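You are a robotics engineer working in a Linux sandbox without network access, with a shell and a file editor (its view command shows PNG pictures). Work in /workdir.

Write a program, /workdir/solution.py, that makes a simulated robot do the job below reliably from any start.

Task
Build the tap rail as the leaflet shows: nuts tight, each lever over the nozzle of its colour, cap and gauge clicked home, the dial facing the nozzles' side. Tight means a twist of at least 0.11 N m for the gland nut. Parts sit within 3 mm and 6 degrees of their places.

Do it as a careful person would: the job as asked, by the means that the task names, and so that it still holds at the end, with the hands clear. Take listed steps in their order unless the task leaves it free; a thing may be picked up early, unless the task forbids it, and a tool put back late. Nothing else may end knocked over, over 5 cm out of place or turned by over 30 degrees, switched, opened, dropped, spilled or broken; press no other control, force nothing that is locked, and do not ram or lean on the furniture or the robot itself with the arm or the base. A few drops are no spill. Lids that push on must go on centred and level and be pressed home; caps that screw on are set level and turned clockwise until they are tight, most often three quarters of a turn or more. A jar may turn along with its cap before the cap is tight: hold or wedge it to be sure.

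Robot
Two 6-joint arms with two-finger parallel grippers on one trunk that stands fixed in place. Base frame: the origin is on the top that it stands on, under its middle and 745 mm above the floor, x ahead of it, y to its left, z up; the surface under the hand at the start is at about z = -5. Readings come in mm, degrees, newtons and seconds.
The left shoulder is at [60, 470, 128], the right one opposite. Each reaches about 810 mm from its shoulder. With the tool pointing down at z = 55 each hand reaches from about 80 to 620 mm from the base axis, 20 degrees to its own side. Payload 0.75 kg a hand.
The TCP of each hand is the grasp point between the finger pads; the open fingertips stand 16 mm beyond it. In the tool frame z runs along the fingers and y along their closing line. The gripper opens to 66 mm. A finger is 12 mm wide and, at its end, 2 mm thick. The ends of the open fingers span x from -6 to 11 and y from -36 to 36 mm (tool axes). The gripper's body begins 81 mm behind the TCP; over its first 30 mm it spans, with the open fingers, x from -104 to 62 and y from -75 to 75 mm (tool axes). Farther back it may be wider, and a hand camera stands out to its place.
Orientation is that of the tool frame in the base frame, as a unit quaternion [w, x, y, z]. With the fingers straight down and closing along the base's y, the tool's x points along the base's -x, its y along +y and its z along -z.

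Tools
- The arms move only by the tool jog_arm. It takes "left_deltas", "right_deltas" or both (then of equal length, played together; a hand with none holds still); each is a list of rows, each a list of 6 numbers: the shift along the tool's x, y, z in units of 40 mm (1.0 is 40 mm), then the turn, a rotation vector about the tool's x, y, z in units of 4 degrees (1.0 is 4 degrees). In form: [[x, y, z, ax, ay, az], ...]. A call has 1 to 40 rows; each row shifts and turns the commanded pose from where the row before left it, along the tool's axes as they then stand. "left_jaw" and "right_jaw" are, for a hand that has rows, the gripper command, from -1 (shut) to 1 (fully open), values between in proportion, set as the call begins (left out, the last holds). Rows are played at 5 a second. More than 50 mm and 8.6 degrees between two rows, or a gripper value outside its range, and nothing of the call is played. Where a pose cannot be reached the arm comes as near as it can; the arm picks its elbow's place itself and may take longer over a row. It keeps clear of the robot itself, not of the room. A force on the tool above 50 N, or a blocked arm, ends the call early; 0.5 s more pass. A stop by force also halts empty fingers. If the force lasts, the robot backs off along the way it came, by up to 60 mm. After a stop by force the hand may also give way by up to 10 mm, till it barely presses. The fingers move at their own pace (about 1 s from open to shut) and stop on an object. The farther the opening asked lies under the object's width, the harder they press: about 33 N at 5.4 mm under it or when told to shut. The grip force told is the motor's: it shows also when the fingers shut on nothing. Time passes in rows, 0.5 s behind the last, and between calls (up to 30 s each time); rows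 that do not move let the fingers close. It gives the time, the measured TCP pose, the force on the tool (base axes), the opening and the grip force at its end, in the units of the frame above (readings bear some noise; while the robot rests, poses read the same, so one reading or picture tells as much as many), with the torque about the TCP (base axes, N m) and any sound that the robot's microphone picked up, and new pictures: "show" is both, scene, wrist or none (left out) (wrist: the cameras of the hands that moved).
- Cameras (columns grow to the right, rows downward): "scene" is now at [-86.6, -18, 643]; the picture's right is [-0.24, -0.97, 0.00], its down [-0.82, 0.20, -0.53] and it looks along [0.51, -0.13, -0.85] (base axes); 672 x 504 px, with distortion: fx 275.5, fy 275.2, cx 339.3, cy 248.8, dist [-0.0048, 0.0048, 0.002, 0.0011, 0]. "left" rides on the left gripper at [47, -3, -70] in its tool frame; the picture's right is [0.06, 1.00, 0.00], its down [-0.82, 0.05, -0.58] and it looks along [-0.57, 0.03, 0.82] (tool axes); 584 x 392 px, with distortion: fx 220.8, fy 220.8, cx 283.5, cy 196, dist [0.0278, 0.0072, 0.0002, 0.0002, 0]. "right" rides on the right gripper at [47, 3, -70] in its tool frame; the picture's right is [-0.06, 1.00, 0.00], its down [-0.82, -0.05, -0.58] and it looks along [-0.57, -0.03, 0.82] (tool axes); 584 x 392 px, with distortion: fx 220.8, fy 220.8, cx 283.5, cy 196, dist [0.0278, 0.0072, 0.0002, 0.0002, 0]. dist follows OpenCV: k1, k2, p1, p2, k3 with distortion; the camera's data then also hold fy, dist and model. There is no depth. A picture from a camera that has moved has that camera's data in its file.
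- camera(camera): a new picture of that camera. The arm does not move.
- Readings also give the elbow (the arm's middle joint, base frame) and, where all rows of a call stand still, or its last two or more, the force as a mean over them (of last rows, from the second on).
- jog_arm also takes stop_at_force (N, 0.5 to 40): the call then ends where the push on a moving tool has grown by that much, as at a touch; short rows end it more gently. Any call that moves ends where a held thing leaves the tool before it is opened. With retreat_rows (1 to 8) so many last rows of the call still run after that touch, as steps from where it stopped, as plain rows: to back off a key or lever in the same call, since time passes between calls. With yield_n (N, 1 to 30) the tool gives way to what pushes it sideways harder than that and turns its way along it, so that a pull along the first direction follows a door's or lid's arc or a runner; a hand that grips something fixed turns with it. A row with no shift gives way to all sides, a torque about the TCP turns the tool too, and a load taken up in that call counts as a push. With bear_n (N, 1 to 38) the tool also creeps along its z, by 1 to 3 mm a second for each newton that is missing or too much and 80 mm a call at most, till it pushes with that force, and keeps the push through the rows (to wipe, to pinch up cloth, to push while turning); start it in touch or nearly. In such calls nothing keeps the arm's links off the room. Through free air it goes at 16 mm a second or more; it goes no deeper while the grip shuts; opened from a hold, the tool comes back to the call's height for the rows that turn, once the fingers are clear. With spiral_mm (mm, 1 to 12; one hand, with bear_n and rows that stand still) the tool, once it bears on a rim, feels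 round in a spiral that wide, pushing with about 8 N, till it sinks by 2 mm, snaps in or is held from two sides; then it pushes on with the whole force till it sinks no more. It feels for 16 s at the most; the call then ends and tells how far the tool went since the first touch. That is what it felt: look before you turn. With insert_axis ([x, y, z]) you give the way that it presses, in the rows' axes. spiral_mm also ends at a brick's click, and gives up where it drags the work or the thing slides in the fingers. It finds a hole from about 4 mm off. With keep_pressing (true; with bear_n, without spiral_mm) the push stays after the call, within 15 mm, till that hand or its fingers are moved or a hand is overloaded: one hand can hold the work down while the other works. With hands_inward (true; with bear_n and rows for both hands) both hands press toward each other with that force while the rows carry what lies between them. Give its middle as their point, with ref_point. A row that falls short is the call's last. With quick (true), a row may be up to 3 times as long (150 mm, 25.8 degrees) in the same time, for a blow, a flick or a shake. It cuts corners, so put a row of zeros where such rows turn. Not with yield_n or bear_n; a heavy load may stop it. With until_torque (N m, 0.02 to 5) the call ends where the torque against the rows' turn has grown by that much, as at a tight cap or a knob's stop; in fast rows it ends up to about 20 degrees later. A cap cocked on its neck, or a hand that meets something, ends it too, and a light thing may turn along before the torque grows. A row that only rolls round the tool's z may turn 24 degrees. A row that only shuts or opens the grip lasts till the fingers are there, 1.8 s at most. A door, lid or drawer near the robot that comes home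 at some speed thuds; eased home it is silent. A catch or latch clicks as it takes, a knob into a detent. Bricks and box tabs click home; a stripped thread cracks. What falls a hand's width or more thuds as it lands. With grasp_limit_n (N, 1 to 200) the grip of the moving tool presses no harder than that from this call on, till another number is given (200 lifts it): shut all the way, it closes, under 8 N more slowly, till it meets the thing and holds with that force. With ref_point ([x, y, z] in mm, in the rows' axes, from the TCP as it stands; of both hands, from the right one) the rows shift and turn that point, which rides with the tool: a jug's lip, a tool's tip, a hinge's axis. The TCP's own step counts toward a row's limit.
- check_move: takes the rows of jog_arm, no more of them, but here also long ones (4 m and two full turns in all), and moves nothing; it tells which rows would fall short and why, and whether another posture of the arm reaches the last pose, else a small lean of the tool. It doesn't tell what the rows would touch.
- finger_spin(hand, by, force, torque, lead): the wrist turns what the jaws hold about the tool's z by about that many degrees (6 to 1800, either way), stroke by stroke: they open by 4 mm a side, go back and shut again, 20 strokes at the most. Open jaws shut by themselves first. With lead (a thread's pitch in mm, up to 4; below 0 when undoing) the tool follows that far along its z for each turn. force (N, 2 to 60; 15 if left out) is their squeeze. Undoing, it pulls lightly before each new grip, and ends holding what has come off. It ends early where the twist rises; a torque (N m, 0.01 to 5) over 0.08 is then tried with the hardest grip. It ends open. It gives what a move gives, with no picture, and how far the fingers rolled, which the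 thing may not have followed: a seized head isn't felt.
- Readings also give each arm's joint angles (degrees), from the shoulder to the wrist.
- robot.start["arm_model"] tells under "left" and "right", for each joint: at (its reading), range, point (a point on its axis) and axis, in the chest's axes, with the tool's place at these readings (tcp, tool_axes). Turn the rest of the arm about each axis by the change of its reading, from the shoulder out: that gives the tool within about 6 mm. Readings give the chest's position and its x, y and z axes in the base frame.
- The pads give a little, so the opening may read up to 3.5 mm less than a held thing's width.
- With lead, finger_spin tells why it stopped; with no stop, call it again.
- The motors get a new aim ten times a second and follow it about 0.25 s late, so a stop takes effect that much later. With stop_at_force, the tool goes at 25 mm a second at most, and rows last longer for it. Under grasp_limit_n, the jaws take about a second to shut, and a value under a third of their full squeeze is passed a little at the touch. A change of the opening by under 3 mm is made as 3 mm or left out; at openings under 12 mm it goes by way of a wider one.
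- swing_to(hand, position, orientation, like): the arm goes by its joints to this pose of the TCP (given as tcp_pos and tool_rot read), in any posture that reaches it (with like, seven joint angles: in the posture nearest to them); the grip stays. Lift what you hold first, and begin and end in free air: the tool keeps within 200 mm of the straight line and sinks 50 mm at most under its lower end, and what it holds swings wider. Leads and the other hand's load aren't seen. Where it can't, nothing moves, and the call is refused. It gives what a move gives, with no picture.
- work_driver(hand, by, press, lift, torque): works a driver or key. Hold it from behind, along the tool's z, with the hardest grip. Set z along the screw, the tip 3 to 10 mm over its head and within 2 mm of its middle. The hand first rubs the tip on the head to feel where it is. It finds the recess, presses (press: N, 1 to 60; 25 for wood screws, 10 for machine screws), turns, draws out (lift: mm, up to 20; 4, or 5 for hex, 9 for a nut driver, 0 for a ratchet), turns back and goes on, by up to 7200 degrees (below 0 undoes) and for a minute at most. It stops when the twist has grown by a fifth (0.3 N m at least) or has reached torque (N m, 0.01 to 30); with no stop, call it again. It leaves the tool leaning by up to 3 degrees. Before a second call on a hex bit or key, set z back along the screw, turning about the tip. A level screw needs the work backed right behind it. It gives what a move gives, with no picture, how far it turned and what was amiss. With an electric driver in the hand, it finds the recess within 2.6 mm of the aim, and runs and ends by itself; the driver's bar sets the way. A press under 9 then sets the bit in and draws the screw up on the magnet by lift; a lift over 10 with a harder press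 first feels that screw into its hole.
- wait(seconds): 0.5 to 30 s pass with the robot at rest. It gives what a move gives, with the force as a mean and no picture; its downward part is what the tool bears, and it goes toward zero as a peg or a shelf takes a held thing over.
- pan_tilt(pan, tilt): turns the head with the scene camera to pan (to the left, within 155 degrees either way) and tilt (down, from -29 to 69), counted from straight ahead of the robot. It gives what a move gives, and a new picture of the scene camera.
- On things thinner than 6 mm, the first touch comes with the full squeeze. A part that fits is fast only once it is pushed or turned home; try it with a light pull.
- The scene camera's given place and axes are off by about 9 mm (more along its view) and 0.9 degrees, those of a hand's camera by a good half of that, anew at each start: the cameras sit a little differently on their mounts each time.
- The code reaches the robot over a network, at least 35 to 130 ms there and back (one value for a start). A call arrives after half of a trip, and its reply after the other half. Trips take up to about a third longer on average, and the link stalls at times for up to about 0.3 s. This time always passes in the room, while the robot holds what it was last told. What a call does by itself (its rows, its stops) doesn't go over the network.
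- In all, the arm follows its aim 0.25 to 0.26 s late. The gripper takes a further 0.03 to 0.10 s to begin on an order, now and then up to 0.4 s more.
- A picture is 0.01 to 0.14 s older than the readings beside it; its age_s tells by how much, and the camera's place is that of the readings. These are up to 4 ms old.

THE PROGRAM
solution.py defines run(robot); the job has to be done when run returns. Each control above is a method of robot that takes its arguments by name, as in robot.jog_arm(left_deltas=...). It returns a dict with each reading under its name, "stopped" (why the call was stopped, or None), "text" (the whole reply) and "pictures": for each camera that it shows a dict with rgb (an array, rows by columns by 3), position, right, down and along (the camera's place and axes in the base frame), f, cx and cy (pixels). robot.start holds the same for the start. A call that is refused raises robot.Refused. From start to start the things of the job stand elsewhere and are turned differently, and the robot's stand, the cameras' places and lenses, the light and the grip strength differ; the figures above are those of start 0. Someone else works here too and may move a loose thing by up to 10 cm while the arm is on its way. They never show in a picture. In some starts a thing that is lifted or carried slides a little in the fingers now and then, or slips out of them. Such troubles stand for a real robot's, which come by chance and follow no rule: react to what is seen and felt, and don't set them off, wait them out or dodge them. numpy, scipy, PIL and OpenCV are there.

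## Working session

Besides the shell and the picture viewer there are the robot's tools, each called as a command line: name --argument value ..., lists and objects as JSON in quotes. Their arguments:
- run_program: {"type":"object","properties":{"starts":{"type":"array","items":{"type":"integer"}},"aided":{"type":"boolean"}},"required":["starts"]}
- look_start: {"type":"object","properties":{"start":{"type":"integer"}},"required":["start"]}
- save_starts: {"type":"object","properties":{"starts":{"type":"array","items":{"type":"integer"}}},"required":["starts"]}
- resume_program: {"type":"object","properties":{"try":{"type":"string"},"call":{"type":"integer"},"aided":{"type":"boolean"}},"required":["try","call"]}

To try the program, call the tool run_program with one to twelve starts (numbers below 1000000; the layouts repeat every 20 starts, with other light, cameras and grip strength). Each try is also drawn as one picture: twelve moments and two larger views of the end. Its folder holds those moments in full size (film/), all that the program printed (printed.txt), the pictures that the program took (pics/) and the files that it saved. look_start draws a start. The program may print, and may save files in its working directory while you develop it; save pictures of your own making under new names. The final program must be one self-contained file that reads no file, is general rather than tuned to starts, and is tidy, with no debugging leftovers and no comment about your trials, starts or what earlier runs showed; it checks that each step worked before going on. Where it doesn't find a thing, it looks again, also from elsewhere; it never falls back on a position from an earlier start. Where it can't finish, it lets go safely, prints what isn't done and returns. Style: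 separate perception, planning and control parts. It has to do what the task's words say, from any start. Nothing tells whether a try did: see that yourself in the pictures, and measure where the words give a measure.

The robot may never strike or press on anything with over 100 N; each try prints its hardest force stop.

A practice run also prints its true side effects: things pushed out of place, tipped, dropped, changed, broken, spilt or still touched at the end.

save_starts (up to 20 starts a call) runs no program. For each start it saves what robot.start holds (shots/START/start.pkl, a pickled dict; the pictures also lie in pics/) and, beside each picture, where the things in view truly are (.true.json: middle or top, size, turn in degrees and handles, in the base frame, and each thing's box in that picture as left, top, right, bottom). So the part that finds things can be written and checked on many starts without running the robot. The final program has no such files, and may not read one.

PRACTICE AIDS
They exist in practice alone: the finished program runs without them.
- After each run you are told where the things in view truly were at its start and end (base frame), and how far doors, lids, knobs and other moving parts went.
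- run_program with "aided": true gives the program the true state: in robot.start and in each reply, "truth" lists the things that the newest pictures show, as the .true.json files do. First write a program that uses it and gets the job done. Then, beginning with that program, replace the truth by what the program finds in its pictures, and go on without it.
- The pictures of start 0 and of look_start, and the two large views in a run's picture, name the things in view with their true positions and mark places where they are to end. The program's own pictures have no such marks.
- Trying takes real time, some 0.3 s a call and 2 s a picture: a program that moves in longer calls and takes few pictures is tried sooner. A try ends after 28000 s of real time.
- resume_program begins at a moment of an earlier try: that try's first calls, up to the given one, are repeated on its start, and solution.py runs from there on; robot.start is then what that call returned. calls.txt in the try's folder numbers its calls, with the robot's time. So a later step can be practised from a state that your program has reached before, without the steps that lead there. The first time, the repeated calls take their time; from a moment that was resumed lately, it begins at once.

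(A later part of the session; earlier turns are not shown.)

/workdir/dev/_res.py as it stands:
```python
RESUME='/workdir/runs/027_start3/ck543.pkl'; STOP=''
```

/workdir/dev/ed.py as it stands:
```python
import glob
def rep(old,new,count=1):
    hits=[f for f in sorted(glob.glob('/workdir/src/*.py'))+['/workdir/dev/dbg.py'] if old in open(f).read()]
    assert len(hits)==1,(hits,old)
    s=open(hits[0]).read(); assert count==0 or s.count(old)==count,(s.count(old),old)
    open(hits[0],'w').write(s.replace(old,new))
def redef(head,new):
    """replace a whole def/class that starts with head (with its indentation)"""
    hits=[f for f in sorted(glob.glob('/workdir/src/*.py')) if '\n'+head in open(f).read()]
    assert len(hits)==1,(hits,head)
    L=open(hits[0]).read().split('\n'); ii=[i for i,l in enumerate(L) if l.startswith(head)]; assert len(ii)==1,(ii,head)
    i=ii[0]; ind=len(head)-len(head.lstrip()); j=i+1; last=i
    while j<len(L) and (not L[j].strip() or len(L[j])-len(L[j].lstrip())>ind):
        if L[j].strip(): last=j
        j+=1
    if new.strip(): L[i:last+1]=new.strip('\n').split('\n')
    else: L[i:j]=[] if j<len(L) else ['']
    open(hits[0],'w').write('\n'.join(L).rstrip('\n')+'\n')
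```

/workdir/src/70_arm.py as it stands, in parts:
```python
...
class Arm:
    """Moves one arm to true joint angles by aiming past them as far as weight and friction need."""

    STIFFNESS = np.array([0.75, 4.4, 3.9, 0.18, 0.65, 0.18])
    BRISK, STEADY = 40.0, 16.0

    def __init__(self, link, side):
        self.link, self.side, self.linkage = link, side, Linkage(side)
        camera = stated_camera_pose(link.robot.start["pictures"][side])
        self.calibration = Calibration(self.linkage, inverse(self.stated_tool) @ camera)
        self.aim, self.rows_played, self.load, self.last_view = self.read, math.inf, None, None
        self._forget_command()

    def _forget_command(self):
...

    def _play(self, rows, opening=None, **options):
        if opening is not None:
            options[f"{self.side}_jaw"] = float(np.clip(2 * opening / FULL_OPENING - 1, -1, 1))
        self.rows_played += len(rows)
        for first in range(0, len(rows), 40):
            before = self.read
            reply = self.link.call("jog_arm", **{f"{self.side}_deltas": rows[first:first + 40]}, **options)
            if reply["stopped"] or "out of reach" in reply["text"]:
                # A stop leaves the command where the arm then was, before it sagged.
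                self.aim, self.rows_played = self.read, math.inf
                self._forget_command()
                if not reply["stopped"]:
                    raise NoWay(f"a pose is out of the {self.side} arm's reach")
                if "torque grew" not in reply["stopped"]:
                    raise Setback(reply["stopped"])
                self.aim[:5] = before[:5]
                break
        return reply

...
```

```bash
cd /workdir; cat src/50_bench.py src/60_paths.py
```

```text
def find_large(shape, view, middle, half_size, headings):
    """The best fit of a large thing anywhere in a rectangle of the table."""
    places = [pose(middle, rotation(Z * yaw)) for yaw in headings]
    starts = likely_places(shape, [view], places, grid(*half_size, 8), 6, slack=5.5, apart=12)
    if headings[-1] - headings[0] > 170:
        starts += [start @ turn(Z, 180) for start in starts]
    fits = [fit(shape, [view], start, spread([20, 20, 4, 1, 1, 6]), (4, 3, 2.5, 2, 1.5)) for start in starts]
    return max(fits, key=lambda found: found.support)


def find_near(shape, view, guess, reach, headings=(-3, 0, 3), clutter=None):
    """The best fit of a large thing that stands within about reach mm of guess."""
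    places = [guess @ turn(Z, yaw) for yaw in headings]
    starts = [likely_places(shape, [view], [place], grid(reach, reach, 3), 1, slack=4)[0] for place in places]
    fits = [fit(shape, [view], start, spread([8, 8, 8, 2, 2, 2]), WIDE[2:], clutter) for start in starts]
    return max(fits, key=lambda found: found.support * min(found.length, 600))


def find_fingers(view, opening):
    """Where the fingers stand in a view whose camera is placed in the tool's frame."""
    shape, prior = finger_outline(opening), spread([7, 7, 7, 0.6, 0.6, 0.6])
    fits = [fit(shape, [view], shift(x, 0, 0), prior, (24, 18, 14) + WIDE) for x in (0, -8, 8)]
    return max(fits, key=lambda found: found.support)


class Bench:
    """What is known of the things on the table."""

    def __init__(self, rail, boards, leaflet):
        self.rail, self.boards, self.leaflet = rail, boards, leaflet
        self.parts, self.lost, self.failed_grips = [], [], []
        x, y, _, _, top = HOLDERS["right"][0]
        self.gauge_holder = Seat(GAUGE, boards["right"], x, y, top, BOARD_TOP, 1.0)

    @property
    def table(self):
        return self.rail.pose[2, 3]

    @property
    def frame(self):
        """The middle of the work place, between the boards, with y toward the left one."""
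        left, right = (self.boards[side].pose[:3, 3] for side in ("left", "right"))
        return level(pose((left + right) / 2, rotation(Z * (heading(left - right) - 90))), self.table)

    def obstacles(self, without=None):
        result = robot_shape().add(room_shape(), self.frame)
        for thing in [self.rail, self.leaflet, *self.boards.values(), *self.parts]:
            if thing is not without:
                result.add(thing.shape, thing.pose)
        return result

    def grounded(self, kind, place):
        """A loose part's pose, let down or raised onto the table or a board if it is nearly there."""
        lowest = apply(place, kind.shape.points)[:, 2].min() - self.table
        rise = min(-lowest, BOARD_TOP - lowest, key=abs)
        return shift(0, 0, rise * (abs(rise) < 4)) @ place

    def face_up(self, place):
        """The likelier of a lever's twin poses: its top is up, or turned away from the board that it tumbled off."""
        outward = min((place[:3, 3] - board.pose[:3, 3] for board in self.boards.values()), key=np.linalg.norm)
        return max((place @ twin for twin in LEVERS[0].twins), key=lambda twin: twin[:3, 2] @ (unit(outward) + 2 * Z))

    def seated_on(self, landmark):
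        return [part for part in self.parts if part.seat is not None and part.seat.base is landmark]

    def captive(self, part):
        """Whether a seated part is held in by another that is fast on top of it."""
        return any(other.fast and other.seat.x == part.seat.x and other.seat.home > part.seat.home
                   for other in self.seated_on(part.seat.base))

    def move(self, landmark, place):
        """Takes a landmark, with the parts that are seated on it, to be at another place."""
        step = level(place, self.table) @ inverse(landmark.pose)
        for thing in [landmark, *self.seated_on(landmark)]:
            thing.pose = step @ thing.pose

    def spare(self, kind):
        """The parts of a kind that are yet to be put on the rail."""
        return [part for part in self.parts if part.kind is kind and part not in self.seated_on(self.rail)]

    def assembly(self, landmark):
        """A landmark's shape with the parts that are seated on it."""
        shape = Shape().add(landmark.shape)
        for part in self.seated_on(landmark):
            shape.add(part.shape, inverse(landmark.pose) @ part.pose, edges=part.kind is NUT and part.fast)
        return shape

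    def note(self, part):
        """Adds a newly found part. Where a loose one was taken to be, it replaces it or is left out."""
        core = apply(part.pose, part.kind.core)
        for other in self.parts:
            if other.seat is None and np.mean(other.shape.clearance(apply(inverse(other.pose), core)) < 0) > 0.3:
                if part.kind is other.kind or part.kind in self.missing():
                    self.parts[self.parts.index(other)] = part
                return
        self.parts.append(part)

    def forget(self, part):
        """Takes a part to be no longer where it was last seen."""
        self.parts.remove(part)
        self.lost.append(part)

    @contextlib.contextmanager
    def trying(self, tool):
        """Notes a pose of the hand as one to shun if the work there meets a setback."""
        try:
            yield
        except Setback:
            self.failed_grips.append(tool)
            raise

    def missing(self):
        return KIT - collections.Counter(part.kind for part in self.parts)

    def hiding_places(self):
        """Spots where a part hardly stands out against what is behind it: in the holders and on the rail."""
        spots = [apply(self.boards[side].pose, (x, y, 0)) for side in HOLDERS for x, y, *_ in HOLDERS[side]]
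        return spots + list(apply(self.rail.pose, [(x, y, 0) for x in range(-125, 126, 50) for y in (-22, 22)]))


def first_look(view):
    """The rail, the boards and the leaflet as the head's camera shows them, or None if it doesn't."""
    half_turn, landmarks = range(0, 180, 5), []
    for shape, middle, half_size, headings in [(RAIL, (290, 0, 0), (180, 240), half_turn),
                                               (board_shape(HOLDERS["left"]), (300, 290, 0), (200, 200), half_turn),
                                               (board_shape(HOLDERS["right"]), (300, -290, 0), (200, 200), half_turn),
                                               (leaflet_shape(), (480, 0, 0), (160, 240), range(-130, -49, 3))]:
        found = find_large(shape, view, middle, half_size, headings)
        if found.support < 0.3:
            return None
        landmarks.append(Landmark(shape, level(found.pose)))
    rail, left, right, leaflet = landmarks
    return Bench(rail, {"left": left, "right": right}, leaflet)


# ----------------------------------------------------------------------------
# Planning: free ways for an arm, places to look from, and grasps.
# ----------------------------------------------------------------------------

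def straight_path(linkage, joints, tool):
    start = linkage.tool(joints)
    step = difference(tool, start)
    count = math.ceil(max(np.linalg.norm(step[:3]) / 8, np.linalg.norm(step[3:]) / 4, 1))
    return [linkage.joints(nudge(start, step * (k + 1) / count)) for k in range(count)]


def polar(linkage, joints):
    """A posture as waist angle, the wrist's reach and height, and the hand's three angles."""
    wrist = linkage.frames(joints)[4][:3, 3] - linkage.shoulder
    return np.array([joints[0], math.hypot(*wrist[:2]), wrist[2], joints[3], joints[[1, 2, 4]].sum(), joints[5]])


def from_polar(linkage, values):
    waist, reach, height, forearm, pitch, roll = values
    height = min(height, 430)
    reach = np.clip(reach, 140, math.sqrt(594 ** 2 - height ** 2))
    wrist = linkage.shoulder + rotation(Z * waist) @ (reach, 0, height)
    _, shoulder, elbow = linkage.joints(pose(wrist - Z * linkage.HAND, DOWN))[:3]
    return np.array([waist, shoulder, elbow, forearm, np.clip(pitch - shoulder - elbow, 14, 120), roll])


class Space:
    """The room that is left for one arm, with its fingers at some opening and what they hold."""

    # How far a way may rise, how far it may draw in toward the arm's shoulder, and how near to it.
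    DETOURS = [(0, 0, 0), (25, 0, 0), (55, 0, 0), (90, 0, 0), (90, 110, 260), (140, 60, 260), (140, 200, 260),
               (200, 200, 260), (240, 400, 140)]

    def __init__(self, linkage, obstacles, opening, load=np.zeros((0, 3))):
        self.linkage, self.obstacles = linkage, obstacles
        self.balls = np.vstack([hand_balls(opening), np.c_[load, np.zeros(len(load))]])

    def gaps(self, joints):
        frames = self.linkage.frames(joints)
        hand = apply(frames[-1] @ shift(0, 0, self.linkage.HAND), self.balls[:, :3])
        forearm = apply(frames[3], np.outer([130, 190, 250], Z))
        elbow = apply(frames[1], (0, 0, 300))
        return self.obstacles.clearance(np.vstack([hand, forearm, elbow])) - np.r_[self.balls[:, 3], 35, 35, 40, 25]

    def gap(self, joints):
        return float(self.gaps(joints).min())

    def detours(self, a, b):
        """The corners of ways between two polar postures: the usual ones, the lowest first, then some at random."""
        for turned, (rise, inward, nearest) in itertools.product((0.5, 0, 1), self.DETOURS):
            up, over = (np.r_[p[0], max(p[1] - inward, min(p[1], nearest)), max(a[2], b[2]) + rise, p[3:]]
                        if rise else p for p in (a, b))
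            yield [a, up, np.r_[(up + over)[:3] / 2, (a + turned * (b - a))[3:]], over, b]
        chance = np.random.default_rng(0)
        for size in np.linspace(0.4, 1.5, 200):
            steps = size * chance.uniform([-15, -80, 0, 0, -15, 0], [15, 110, 100, 0, 15, 0], (3, 6))
            yield [a, *(steps + [a, (a + b) / 2, b]), b]

    def route(self, start, end, margin=18.0):
        """A way from one posture to another that keeps clear, or one that nearly does, or None."""
        first, last = min(self.gap(start), margin) - 1, min(self.gap(end), margin) - 1
        best, best_lack = None, margin / 2
        for corners in self.detours(polar(self.linkage, start), polar(self.linkage, end)):
            path = []
            for p, q in zip(corners, corners[1:]):
                count = math.ceil(np.abs((q - p) / [2.5, 18, 12, 7, 5, 12]).max())
                path += [from_polar(self.linkage, p + (q - p) * (k + 1) / count) for k in range(count)]
            path[-1:] = [end]
            if self.linkage.margin(path).min() < min(*self.linkage.margin([start, end]), 0) - 2:
                continue
            index, lack = np.arange(len(path)), 0.0
            wanted = np.minimum(np.minimum(first + 4 * (index + 1), last + 4 * index[::-1]), margin)
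            for want, joints in zip(wanted, path):
                lack = max(lack, want - self.gap(joints))
                if lack >= best_lack:
                    break
            if lack < best_lack:
                best, best_lack = path, lack - 1
            if best_lack <= 0:
                break
        return best


def viewpoint(mount, target, yaw, away, lean=(0, 0), dip=14.0):
    """The tool pose whose camera, away mm from target, sees it dip degrees off the tool's axis."""
    matrix = rotation(np.r_[lean, 0]) @ rotation(Z * yaw) @ DOWN
    sight = matrix @ (-math.sin(math.radians(dip)), 0, math.cos(math.radians(dip)))
    return pose(target - away * sight - matrix @ mount[:3, 3], matrix)
```

```bash
cd /workdir; cat src/65_grips.py; cat dev/final.sh dev/build.sh
```

```text
STANDOFF, LIFT, HOVER = 70.0, 60.0, 16.0

# A grip has the tool's poses in the part's frame at the depths that are possible, the best first.
Grip = collections.namedtuple("Grip", "hold tools")
Move = collections.namedtuple("Move", "side hold tool opening target seat cost")


def pinch(point, closing, approach, depth):
    """The tool's pose whose fingertips reach by depth beyond a point."""
    axes = np.c_[np.cross(closing, approach), closing, approach]
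    return pose(point + axes @ (-PAD_X, 0, depth - FINGERTIP), axes)


def grips_from_above(shape, holds, up):
    """The grips in which the fingers meet the part only at the hold; up is in the part's frame."""
    result = []
    for hold in holds:
        balls = hand_balls(hold.width + 1)
        closings, spins = [X], [turn(Z, heading(up) + angle) for angle in range(0, 360, 15)]
        if hold.closing is not None:
            closings, spins = [hold.closing, -hold.closing], [np.eye(4)]
        for closing, angle in itertools.product(closings, range(0, 360, 5)):
            approach = rotation(closing * angle) @ (Z if closing[1] else Y)
            tools = [pinch(hold.point, closing, approach, depth) for depth in hold.depths]
            tools = [tool for tool in tools if (shape.clearance(apply(tool, balls[:, :3])) - balls[:, 3]).min() > -1]
            result += [Grip(hold, spin @ np.array(tools)) for spin in spins
                       if tools and up @ spin[:3, :3] @ approach < -0.5 and abs(up @ spin[:3, :3] @ closing) < 0.65]
    return result


class Planner:
    """Chooses the arm and the grip that take a part to a pose, by way of other places if need be."""

    def __init__(self, kind, bench, obstacles):
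        self.kind, self.bench, self.obstacles = kind, bench, obstacles
        self.linkages = {side: Linkage(side) for side in obstacles}
        self.spaces, self.squeezes = {}, {}

    def strain(self, side, tools, rise):
        """The cost of each pose, endless where the arm can't reach it, or back off or rise from it."""
        linkage = self.linkages[side]
        poses = tools, tools @ shift(0, 0, -STANDOFF), shift(0, 0, rise) @ tools
        margin = np.min([linkage.margin(linkage.joints(each)) for each in poses], axis=0)
        tilt, gaze = (np.degrees(np.arccos(np.clip(-tools[..., 2, :3] @ axis, -1, 1))) for axis in (Z, HAND_GAZE))
        cost = ((10 - margin).clip(0) / 6) ** 2 + ((gaze - 78).clip(0) / 6) ** 2
        cost += (tilt / 25) ** 2 + (4 * tools[..., 2, 1]) ** 2
        for failed in self.bench.failed_grips:
            cost += 3 * (np.abs(tools - failed) < [0.4, 0.4, 0.4, 30]).all((-2, -1))
        return np.where(margin > 0.5, cost, np.inf)

    def awkwardness(self, grips):
        """The cost of each grip itself: a second choice of hold, or one from which the camera can't aim well."""
        costs = []
        for grip in grips:
            eye = apply(grip.tools[0], HAND_EYE)
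            stem_hidden = self.kind is GAUGE and GAUGE.shape.hides(np.array([(8.0, 0, 8)]), eye)[0]
            side_on = self.kind is CAP and angle_between(eye, Z) > 52
            costs.append(2.0 * (grip.hold is not self.kind.holds[0]) + 4.0 * stem_hidden + 7.0 * side_on)
        return np.array(costs)

    def squeeze(self, side, tool, opening):
        """The cost of the hand's nearness to other things on its way in to a pose, endless if it touches."""
        key = side, opening, np.rint(tool * [40, 40, 40, 2]).astype(int).tobytes()
        if key not in self.squeezes:
            if key[:2] not in self.spaces:
                self.spaces[key[:2]] = Space(self.linkages[side], self.obstacles[side], opening)
            space, cost = self.spaces[key[:2]], 0.0
            for back in 0, 8, 22, 45, STANDOFF:
                gaps = space.gaps(space.linkage.joints(tool @ shift(0, 0, -back)))
                cost += np.inf if gaps.min() < 0.7 else ((4 - gaps).clip(0) ** 2).sum() / 80
                if cost == np.inf:
                    break
            self.squeezes[key] = cost
        return self.squeezes[key]

    def entry(self, side, tool, hold):
        """The cost and the opening with which the fingers best come down around a hold."""
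        for extra, penalty in (16, 0), (8, 1.5):
            opening = min(hold.width + extra, FULL_OPENING)
            cost = self.squeeze(side, tool, opening) + penalty
            if cost < np.inf:
                break
        return cost, opening

    def move(self, place, targets, holds, seat=None, extras=0.0, most_roll=360.0):
        """The best move from place to any of the targets, each of which has its extra cost, or None."""
        grips = grips_from_above(self.kind.shape, holds, place[2, :3])
        if not grips or not len(targets):
            return None
        tools, costs = np.array([grip.tools[0] for grip in grips]), []
        starts, ends = place @ tools, np.array(targets)[:, None] @ tools
        rise = LIFT if seat is None else seat.rim + HOVER - seat.home
        for side, linkage in self.linkages.items():
            roll = np.abs(linkage.joints(ends)[..., 5] - linkage.joints(starts)[:, 5])
            costs.append(self.strain(side, starts, LIFT) + 1.5 * self.strain(side, ends, rise)
                         + np.where(roll < most_roll, roll / 600, np.inf)
                         + self.awkwardness(grips) + np.reshape(extras, (-1, 1)))
        costs, moves = np.array(costs), []
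        for index in zip(*np.unravel_index(np.argsort(costs, axis=None)[:20000], costs.shape)):
            if len(moves) == 60 or costs[index] >= min((move.cost for move in moves), default=np.inf):
                break
            side, target, grip = list(self.linkages)[index[0]], targets[index[1]], grips[index[2]]
            for rank, tool in enumerate(grip.tools):
                cost, opening = self.entry(side, place @ tool, grip.hold)
                if cost < np.inf:
                    cost += self.squeeze(side, shift(0, 0, 1) @ target @ tool, grip.hold.width + 10)
                if cost < np.inf:
                    moves.append(Move(side, grip.hold, tool, opening, target, seat, costs[index] + cost + 1.2 * rank))
                    break
        return min(moves, key=lambda move: move.cost, default=None)

    def manages(self, side, part, target, rise):
        """Whether the arm can lower the part, as it holds it, onto a pose from so far above."""
        linkage, tool = self.linkages[side], target @ inverse(part.grasp)
        joints = linkage.joints(np.array([shift(0, 0, 4) @ tool, shift(0, 0, rise) @ tool]))
        gap = Space(linkage, self.obstacles[side], part.hold.width + 5).gap(joints[0])
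        return linkage.margin(joints).min() > -2.5 and gap > -1

    def best_target(self, side, part, targets, rise, extras=0.0):
        """The target that the arm best reaches with the part as it holds it, or None."""
        costs = self.strain(side, np.reshape(targets, (-1, 4, 4)) @ inverse(part.grasp), rise) + extras
        return next((targets[k] for k in np.argsort(costs)
                     if costs[k] < np.inf and self.manages(side, part, targets[k], rise)), None)

    def free_spots(self, near):
        """Some level spots with room around them: those that both arms reach best, and those nearest to a point."""
        floor = apply(self.bench.frame, grid(240, 440, 20))
        spots = np.vstack([floor, floor + BOARD_TOP * Z])
        obstacles = next(iter(self.obstacles.values()))
        for offset in grid(42, 42, 14):
            if np.linalg.norm(offset) < self.kind.radius + 8:
                spots = spots[obstacles.clearance(spots + offset - 2 * Z) < 0]
            spots = spots[obstacles.clearance(spots + offset + 7 * Z) > 6.5]
        spots = spots[obstacles.clearance(spots + 170 * Z) > 100]
        reach = np.max([np.linalg.norm(spots - linkage.shoulder, axis=1) for linkage in self.linkages.values()], axis=0)
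        chosen = []
        for order, count in (reach, 7), (np.linalg.norm(spots - near, axis=1), 10):
            for spot in spots[np.argsort(order)]:
                if len(chosen) < count and all(distance(spot, other) > 55 for other in chosen):
                    chosen.append(spot)
        return chosen

    def stages(self, place):
        """Groups of poses in which the part can be left for a while, each with its seat if it needs one."""
        if self.kind is GAUGE:
            yield [self.bench.gauge_holder.pose(yaw) for yaw in range(0, 360, 10)], self.bench.gauge_holder
        spots = self.free_spots(place[:3, 3])
        for attitude in self.kind.attitudes(place) if spots else []:
            yield [self.kind.standing(yaw @ attitude, spot) for spot in spots for yaw in yaws(30)], None

    def resting_place(self, side, part, place):
        """Where a held part can be left on the table: in one of its rests, or else as it hangs in the hand."""
        groups = [stages for stages, holder in self.stages(place) if holder is None]
        overhang = max(FINGERTIP - apply(part.grasp, part.shape.points)[:, 2].max(), 0)
        groups.append([self.kind.standing(yaw @ pose(matrix=DOWN) @ part.grasp, spot + overhang * Z)
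                       for spot in self.free_spots(place[:3, 3]) for yaw in yaws(30)])
        targets = (self.best_target(side, part, group, LIFT) for group in groups)
        return next((target for target in targets if target is not None), None)

    def outlook(self, stages, targets, extras):
        """Roughly what it costs to go on to any of the targets from each of a group of stages."""
        grips = grips_from_above(self.kind.shape, self.kind.fine_holds, stages[0][2, :3])
        tools, costs = np.reshape([grip.tools[0] for grip in grips], (-1, 4, 4)), []
        for side in self.linkages:
            starts, ends = (self.strain(side, np.array(places)[:, None] @ tools, LIFT) for places in (stages, targets))
            ends = (1.5 * ends + np.reshape(extras, (-1, 1))).min(0)
            costs.append((starts + ends + self.awkwardness(grips)).min(1, initial=30))
        return np.min(costs, axis=0)

    def first_move(self, place, targets, seat, extras):
        """The first of the moves that bring the part into its seat, or None."""
        best = self._chain(place, (targets, seat, extras), 0)
        for stops, limit in (1, 14), (2, 19):
            if best is None or best.cost > limit:
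                moves = best, self._chain(place, (targets, seat, extras), stops)
                best = min(filter(None, moves), key=lambda move: move.cost, default=None)
        return best

    def _chain(self, place, goal, stops):
        """The first move of the best way with so many stops, with the cost of the whole way."""
        (targets, seat, extras), moves = goal, []
        if not stops:
            return self.move(place, targets, self.kind.fine_holds, seat, extras)
        groups = list(self.stages(place))
        for _ in range(stops if groups else 0):
            aheads = [self.outlook(stages, targets, extras) for stages, _ in groups]
            targets, extras = [stage for stages, _ in groups for stage in stages], np.concatenate(aheads)
        for k, (stages, holder) in enumerate(groups):
            (holds, weight), ahead = (self.kind.fine_holds, 0.8) if holder else (self.kind.holds, 0.5), aheads[k]
            for _ in range(8 // stops):
                move = self.move(place, stages, holds, holder, ahead / weight)
                if move is None or any(other.cost < weight * move.cost + 3 * stops + 3 for other in moves):
                    break
                apart = np.array([np.abs(difference(stage, move.target)).max() for stage in stages])
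                onward = self._chain(move.target, goal, stops - 1)
                if onward is not None:
                    moves.append(move._replace(cost=weight * move.cost - ahead[apart.argmin()] + onward.cost + 3))
                ahead[apart < 50] = np.inf
        return min(moves, key=lambda move: move.cost, default=None)
#!/bin/sh
cd /workdir; cat src/*.py | grep -v '^ *dbg[a-z_]*(' > solution.py
python -c "import ast;ast.parse(open('/workdir/solution.py').read())" && wc -l solution.py; grep -c dbg solution.py; python dev/names.py; awk 'length>120{print FNR": "length}' solution.py
#!/bin/sh
# build.sh [extra dev files]
cd /workdir; cat src/*.py > solution.py
for f in "$@"; do cat dev/$f >> solution.py; done
python -c "import ast;ast.parse(open('/workdir/solution.py').read())" && wc -l solution.py
```

```bash
cd /workdir/dev; cat res.sh; cat > /tmp/p.py <<'E'
from ed import *
rep('''            if reply["stopped"] or "out of reach" in reply["text"]:
''','''            if reply["stopped"] or "out of reach" in reply["text"] or first + 40 >= len(rows) and self._holds_back():
''')
rep('''    def _play(self, rows, opening=None, **options):
''','''    def _holds_back(self):
        """Whether the arm rests far from its aim though nothing pushes on it."""
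        unloaded = not self.push.any() and np.linalg.norm(self.force) < 9
        return unloaded and (np.abs(self.aim - self.read) > self.GREATEST_LAG).any()

    def _play(self, rows, opening=None, **options):
''')
rep('''    BRISK, STEADY = 40.0, 16.0
''','''    GREATEST_LAG = np.array([3, 5, 4, 5, 4, 8])
    BRISK, STEADY = 40.0, 16.0
''')
E
PYTHONPATH=. python3 /tmp/p.py; grep -n "_holds_back" -A3 ../src/70_arm.py | head -20; grep -n "def keep_out_shape" -A22 ../src/25_models.py
```

```text
#!/bin/sh
# res.sh rundir call [stop]
cd /workdir; echo "RESUME='/workdir/runs/$1/ck$2.pkl'; STOP='$3'" > dev/_res.py; sh dev/build.sh dbg.py _res.py
124:    def _holds_back(self):
125-        """Whether the arm rests far from its aim though nothing pushes on it."""
126-        unloaded = not self.push.any() and np.linalg.norm(self.force) < 9
127-        return unloaded and (np.abs(self.aim - self.read) > self.GREATEST_LAG).any()
--
136:            if reply["stopped"] or "out of reach" in reply["text"] or first + 40 >= len(rows) and self._holds_back():
137-                # A stop leaves the command where the arm then was, before it sagged.
138-                self.aim, self.rows_played = self.read, math.inf
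139-                self._forget_command()
82:def keep_out_shape():
83-    """The room around its pole and its feet into which the robot lets no hand go."""
84-    s = robot_shape()
85-    for y in (-470, 470):
86-        s.cone(110, 0, 110, 86, 0, shift(60, y, 0))
87-        s.cone(86, 86, 86, 165, 0, shift(60, y, 0))
88-    return s
89-
90-
91-def room_shape():
92-    """The table under the middle of the work place, and the bounds that the arms stay within."""
93-    s = Shape()
94-    s.box((-1000, -1000, -100), (1000, 1000, 0))
95-    s.box((345, -1000, 0), (1000, 1000, 1000))
96-    for y in (-1000, 735):
97-        s.box((-1000, y, 0), (1000, y + 290, 1000))
98-    return s
99-
100-
101-def plug_shape():
102-    """A plug. Its stem ends in a flat key whose long side runs along y, like the plug's bore."""
103-    s = Shape()
104-    s.cone(8.5, 0, 10, 24, 8)
```

```bash
cd /workdir; sh dev/res.sh 041_start210 339 "red lever"
```

```text
2862 solution.py
```

resume_program --try "041_start210" --call 339 --aided true

```text
start 210: the program ran to its end; ended at 855 s after 101 calls; force stops 0; side effects: none; picture: runs/043_start210/film.png
truly, at the start (base frame, mm): tap rail middle [240.0, -13.0, 22.0], turned -145.0 degrees; taper plug middle [323.0, 316.0, 33.0], turned 158.0 degrees; red tap lever middle [220.0, -227.0, 12.0], turned -21.0 degrees; taper plug middle [346.0, 111.0, 5.0], turned 21.0 degrees; yellow tap lever middle [409.0, -388.0, 12.0], turned -56.0 degrees; taper plug middle [209.0, 239.0, 33.0], turned 87.0 degrees; blue tap lever middle [406.0, -274.0, 12.0], turned -74.0 degrees; gland nut middle [189.0, 346.0, 10.0], turned -74.0 degrees; gland nut middle [117.0, 207.0, 9.0], turned -165.0 degrees; gland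 nut middle [265.0, 207.0, 12.0], turned 180.0 degrees; blanking cap middle [123.0, 289.0, 15.0], turned -109.0 degrees; pressure gauge middle [278.0, -417.0, 16.0], turned -148.0 degrees; tap rail leaflet middle [523.0, 46.0, 128.0], turned -86.0 degrees; tap rail parts board middle [305.0, -306.0, 8.0], turned -81.0 degrees; tap rail parts board middle [231.0, 245.0, 8.0], turned -82.0 degrees
truly, at the end (base frame, mm): tap rail middle [240.0, -13.0, 22.0], turned -145.0 degrees; taper plug middle [240.0, -13.0, 52.0], turned 39.0 degrees; red tap lever middle [220.0, -227.0, 12.0], turned -21.0 degrees; taper plug middle [186.0, -51.0, 52.0], turned -147.0 degrees; taper plug middle [294.0, 25.0, 52.0], turned 34.0 degrees; gland nut middle [186.0, -50.0, 48.0], turned 172.0 degrees; gland nut middle [294.0, 25.0, 48.0], turned -116.0 degrees; gland nut middle [240.0, -13.0, 48.0], turned 169.0 degrees; blanking cap middle [123.0, 288.0, 15.0], turned -109.0 degrees; pressure gauge middle [278.0, -417.0, 16.0], turned -148.0 degrees; tap rail parts board middle [305.0, -306.0, 8.0], turned -81.0 degrees; tap rail parts board middle [231.0, 245.0, 8.0], turned -82.0 degrees; tap rail leaflet middle [523.0, 46.0, 128.0], turned -86.0 degrees
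```

```bash
cd /workdir/dev; ./S 43 210 339 500 "END\| low \|more \|stroke"
```

```text
339 ===== nut of the blue tap, tight real 0 cpu 1 sim 693.7 MEM peak 86 now 86
339 MOVE gland nut [187.6 345.4 10.1] left hold (0 0 7) tilts 12 15 open 52 to [186.7 -50.9 43.8] seat cost 1.21 cpu 1
343 locate gland nut q 0.75 141 [-1.6 -1.1 0.0 -2.3 0.2 -11.9] yaw-167 tilt29 T[2.3 1.4 0.0] yaw-74 tilt27 MEM peak 108 now 101
344 locate gland nut q 0.92 218 [1.9 1.5 0.5 3.5 -6.0 0.5] yaw-167 tilt26 T[1.2 0.3 -0.7] yaw-74 tilt27
345 nut of the blue tap, tight: a pose is out of the left arm's reach
345 SETBACK _play < _play2 < _play3 < follow < slide < reach < grasp < pick < bring < advance < do
348 MOVE gland nut [187.8 345.7 10.7] left hold (0 0 7) tilts 13 20 open 52 to [186.7 -50.9 43.8] seat cost 2.08 cpu 2
350 locate gland nut q 0.86 176 [0.3 -0.6 -0.3 -2.7 -0.4 0.0] yaw-167 tilt29 T[0.9 0.6 -0.2] yaw-74 tilt27
351 locate gland nut q 0.86 212 [-1.3 0.3 -0.2 2.2 -0.2 0.1] yaw-166 tilt27 T[2.2 0.4 -0.2] yaw-74 tilt27
354 reached err [0.4 0.2 0.7 0.1 0.2 0.3] F [0.3 0.9 2.7] T -0.11 w 51.90 roll 38
356 in hand gland nut q 0.85 214 [0.4 0.1 0.0 0.0 -0.2 0.0] yaw-167 tilt27 T[0.6 0.3 -1.6] yaw-74 tilt27
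357 in hand gland nut q 0.89 229 [-0.0 0.0 0.0 -0.1 -0.1 0.1] yaw79 tilt0 T[-1.0 1.0 0.8] yaw171 tilt0
358 in hand gland nut q 0.89 231 [0.1 0.0 -0.0 -0.2 0.3 0.2] yaw79 tilt0 T[-0.8 0.5 0.8] yaw172 tilt0
370 hop 0 1.64
373 inspect gland nut q 0.84 144 [-0.2 0.9 1.2 -1.1 -0.7 135.7] yaw-145 tilt1 T[-0.6 0.3 -0.1] yaw172 tilt0
373 sits gland nut [0.1 -0.1 1.3 -0.1 0.5 0.3]
419   ! jog_arm stopped in row 33 (right hand): the torque grew by the amount asked; the commanded pose is now the measured one
439 base s 0.64 2253 [0.3 0.1 0.2 -0.2 -0.3 0.1]
439 inspect gland nut q 0.72 106 [0.4 -0.3 -3.5 -1.2 -0.6 0.7] yaw-144 tilt1 T[-0.7 0.9 -0.6] yaw172 tilt0
439 sits gland nut [-0.0 0.3 -2.2 1.2 0.3 1.1]
439 ===== red lever over its nozzle real 164 cpu 4 sim 854.0
440 total real 165 cpu 4
```

```bash
cd /workdir; sh dev/final.sh; cp solution.py dev/final_v2.py; df -h /workdir | tail -1
```

```text
2714 solution.py
0
unused globals set()
/dev/vda        252G   13G   69G  16% /
```

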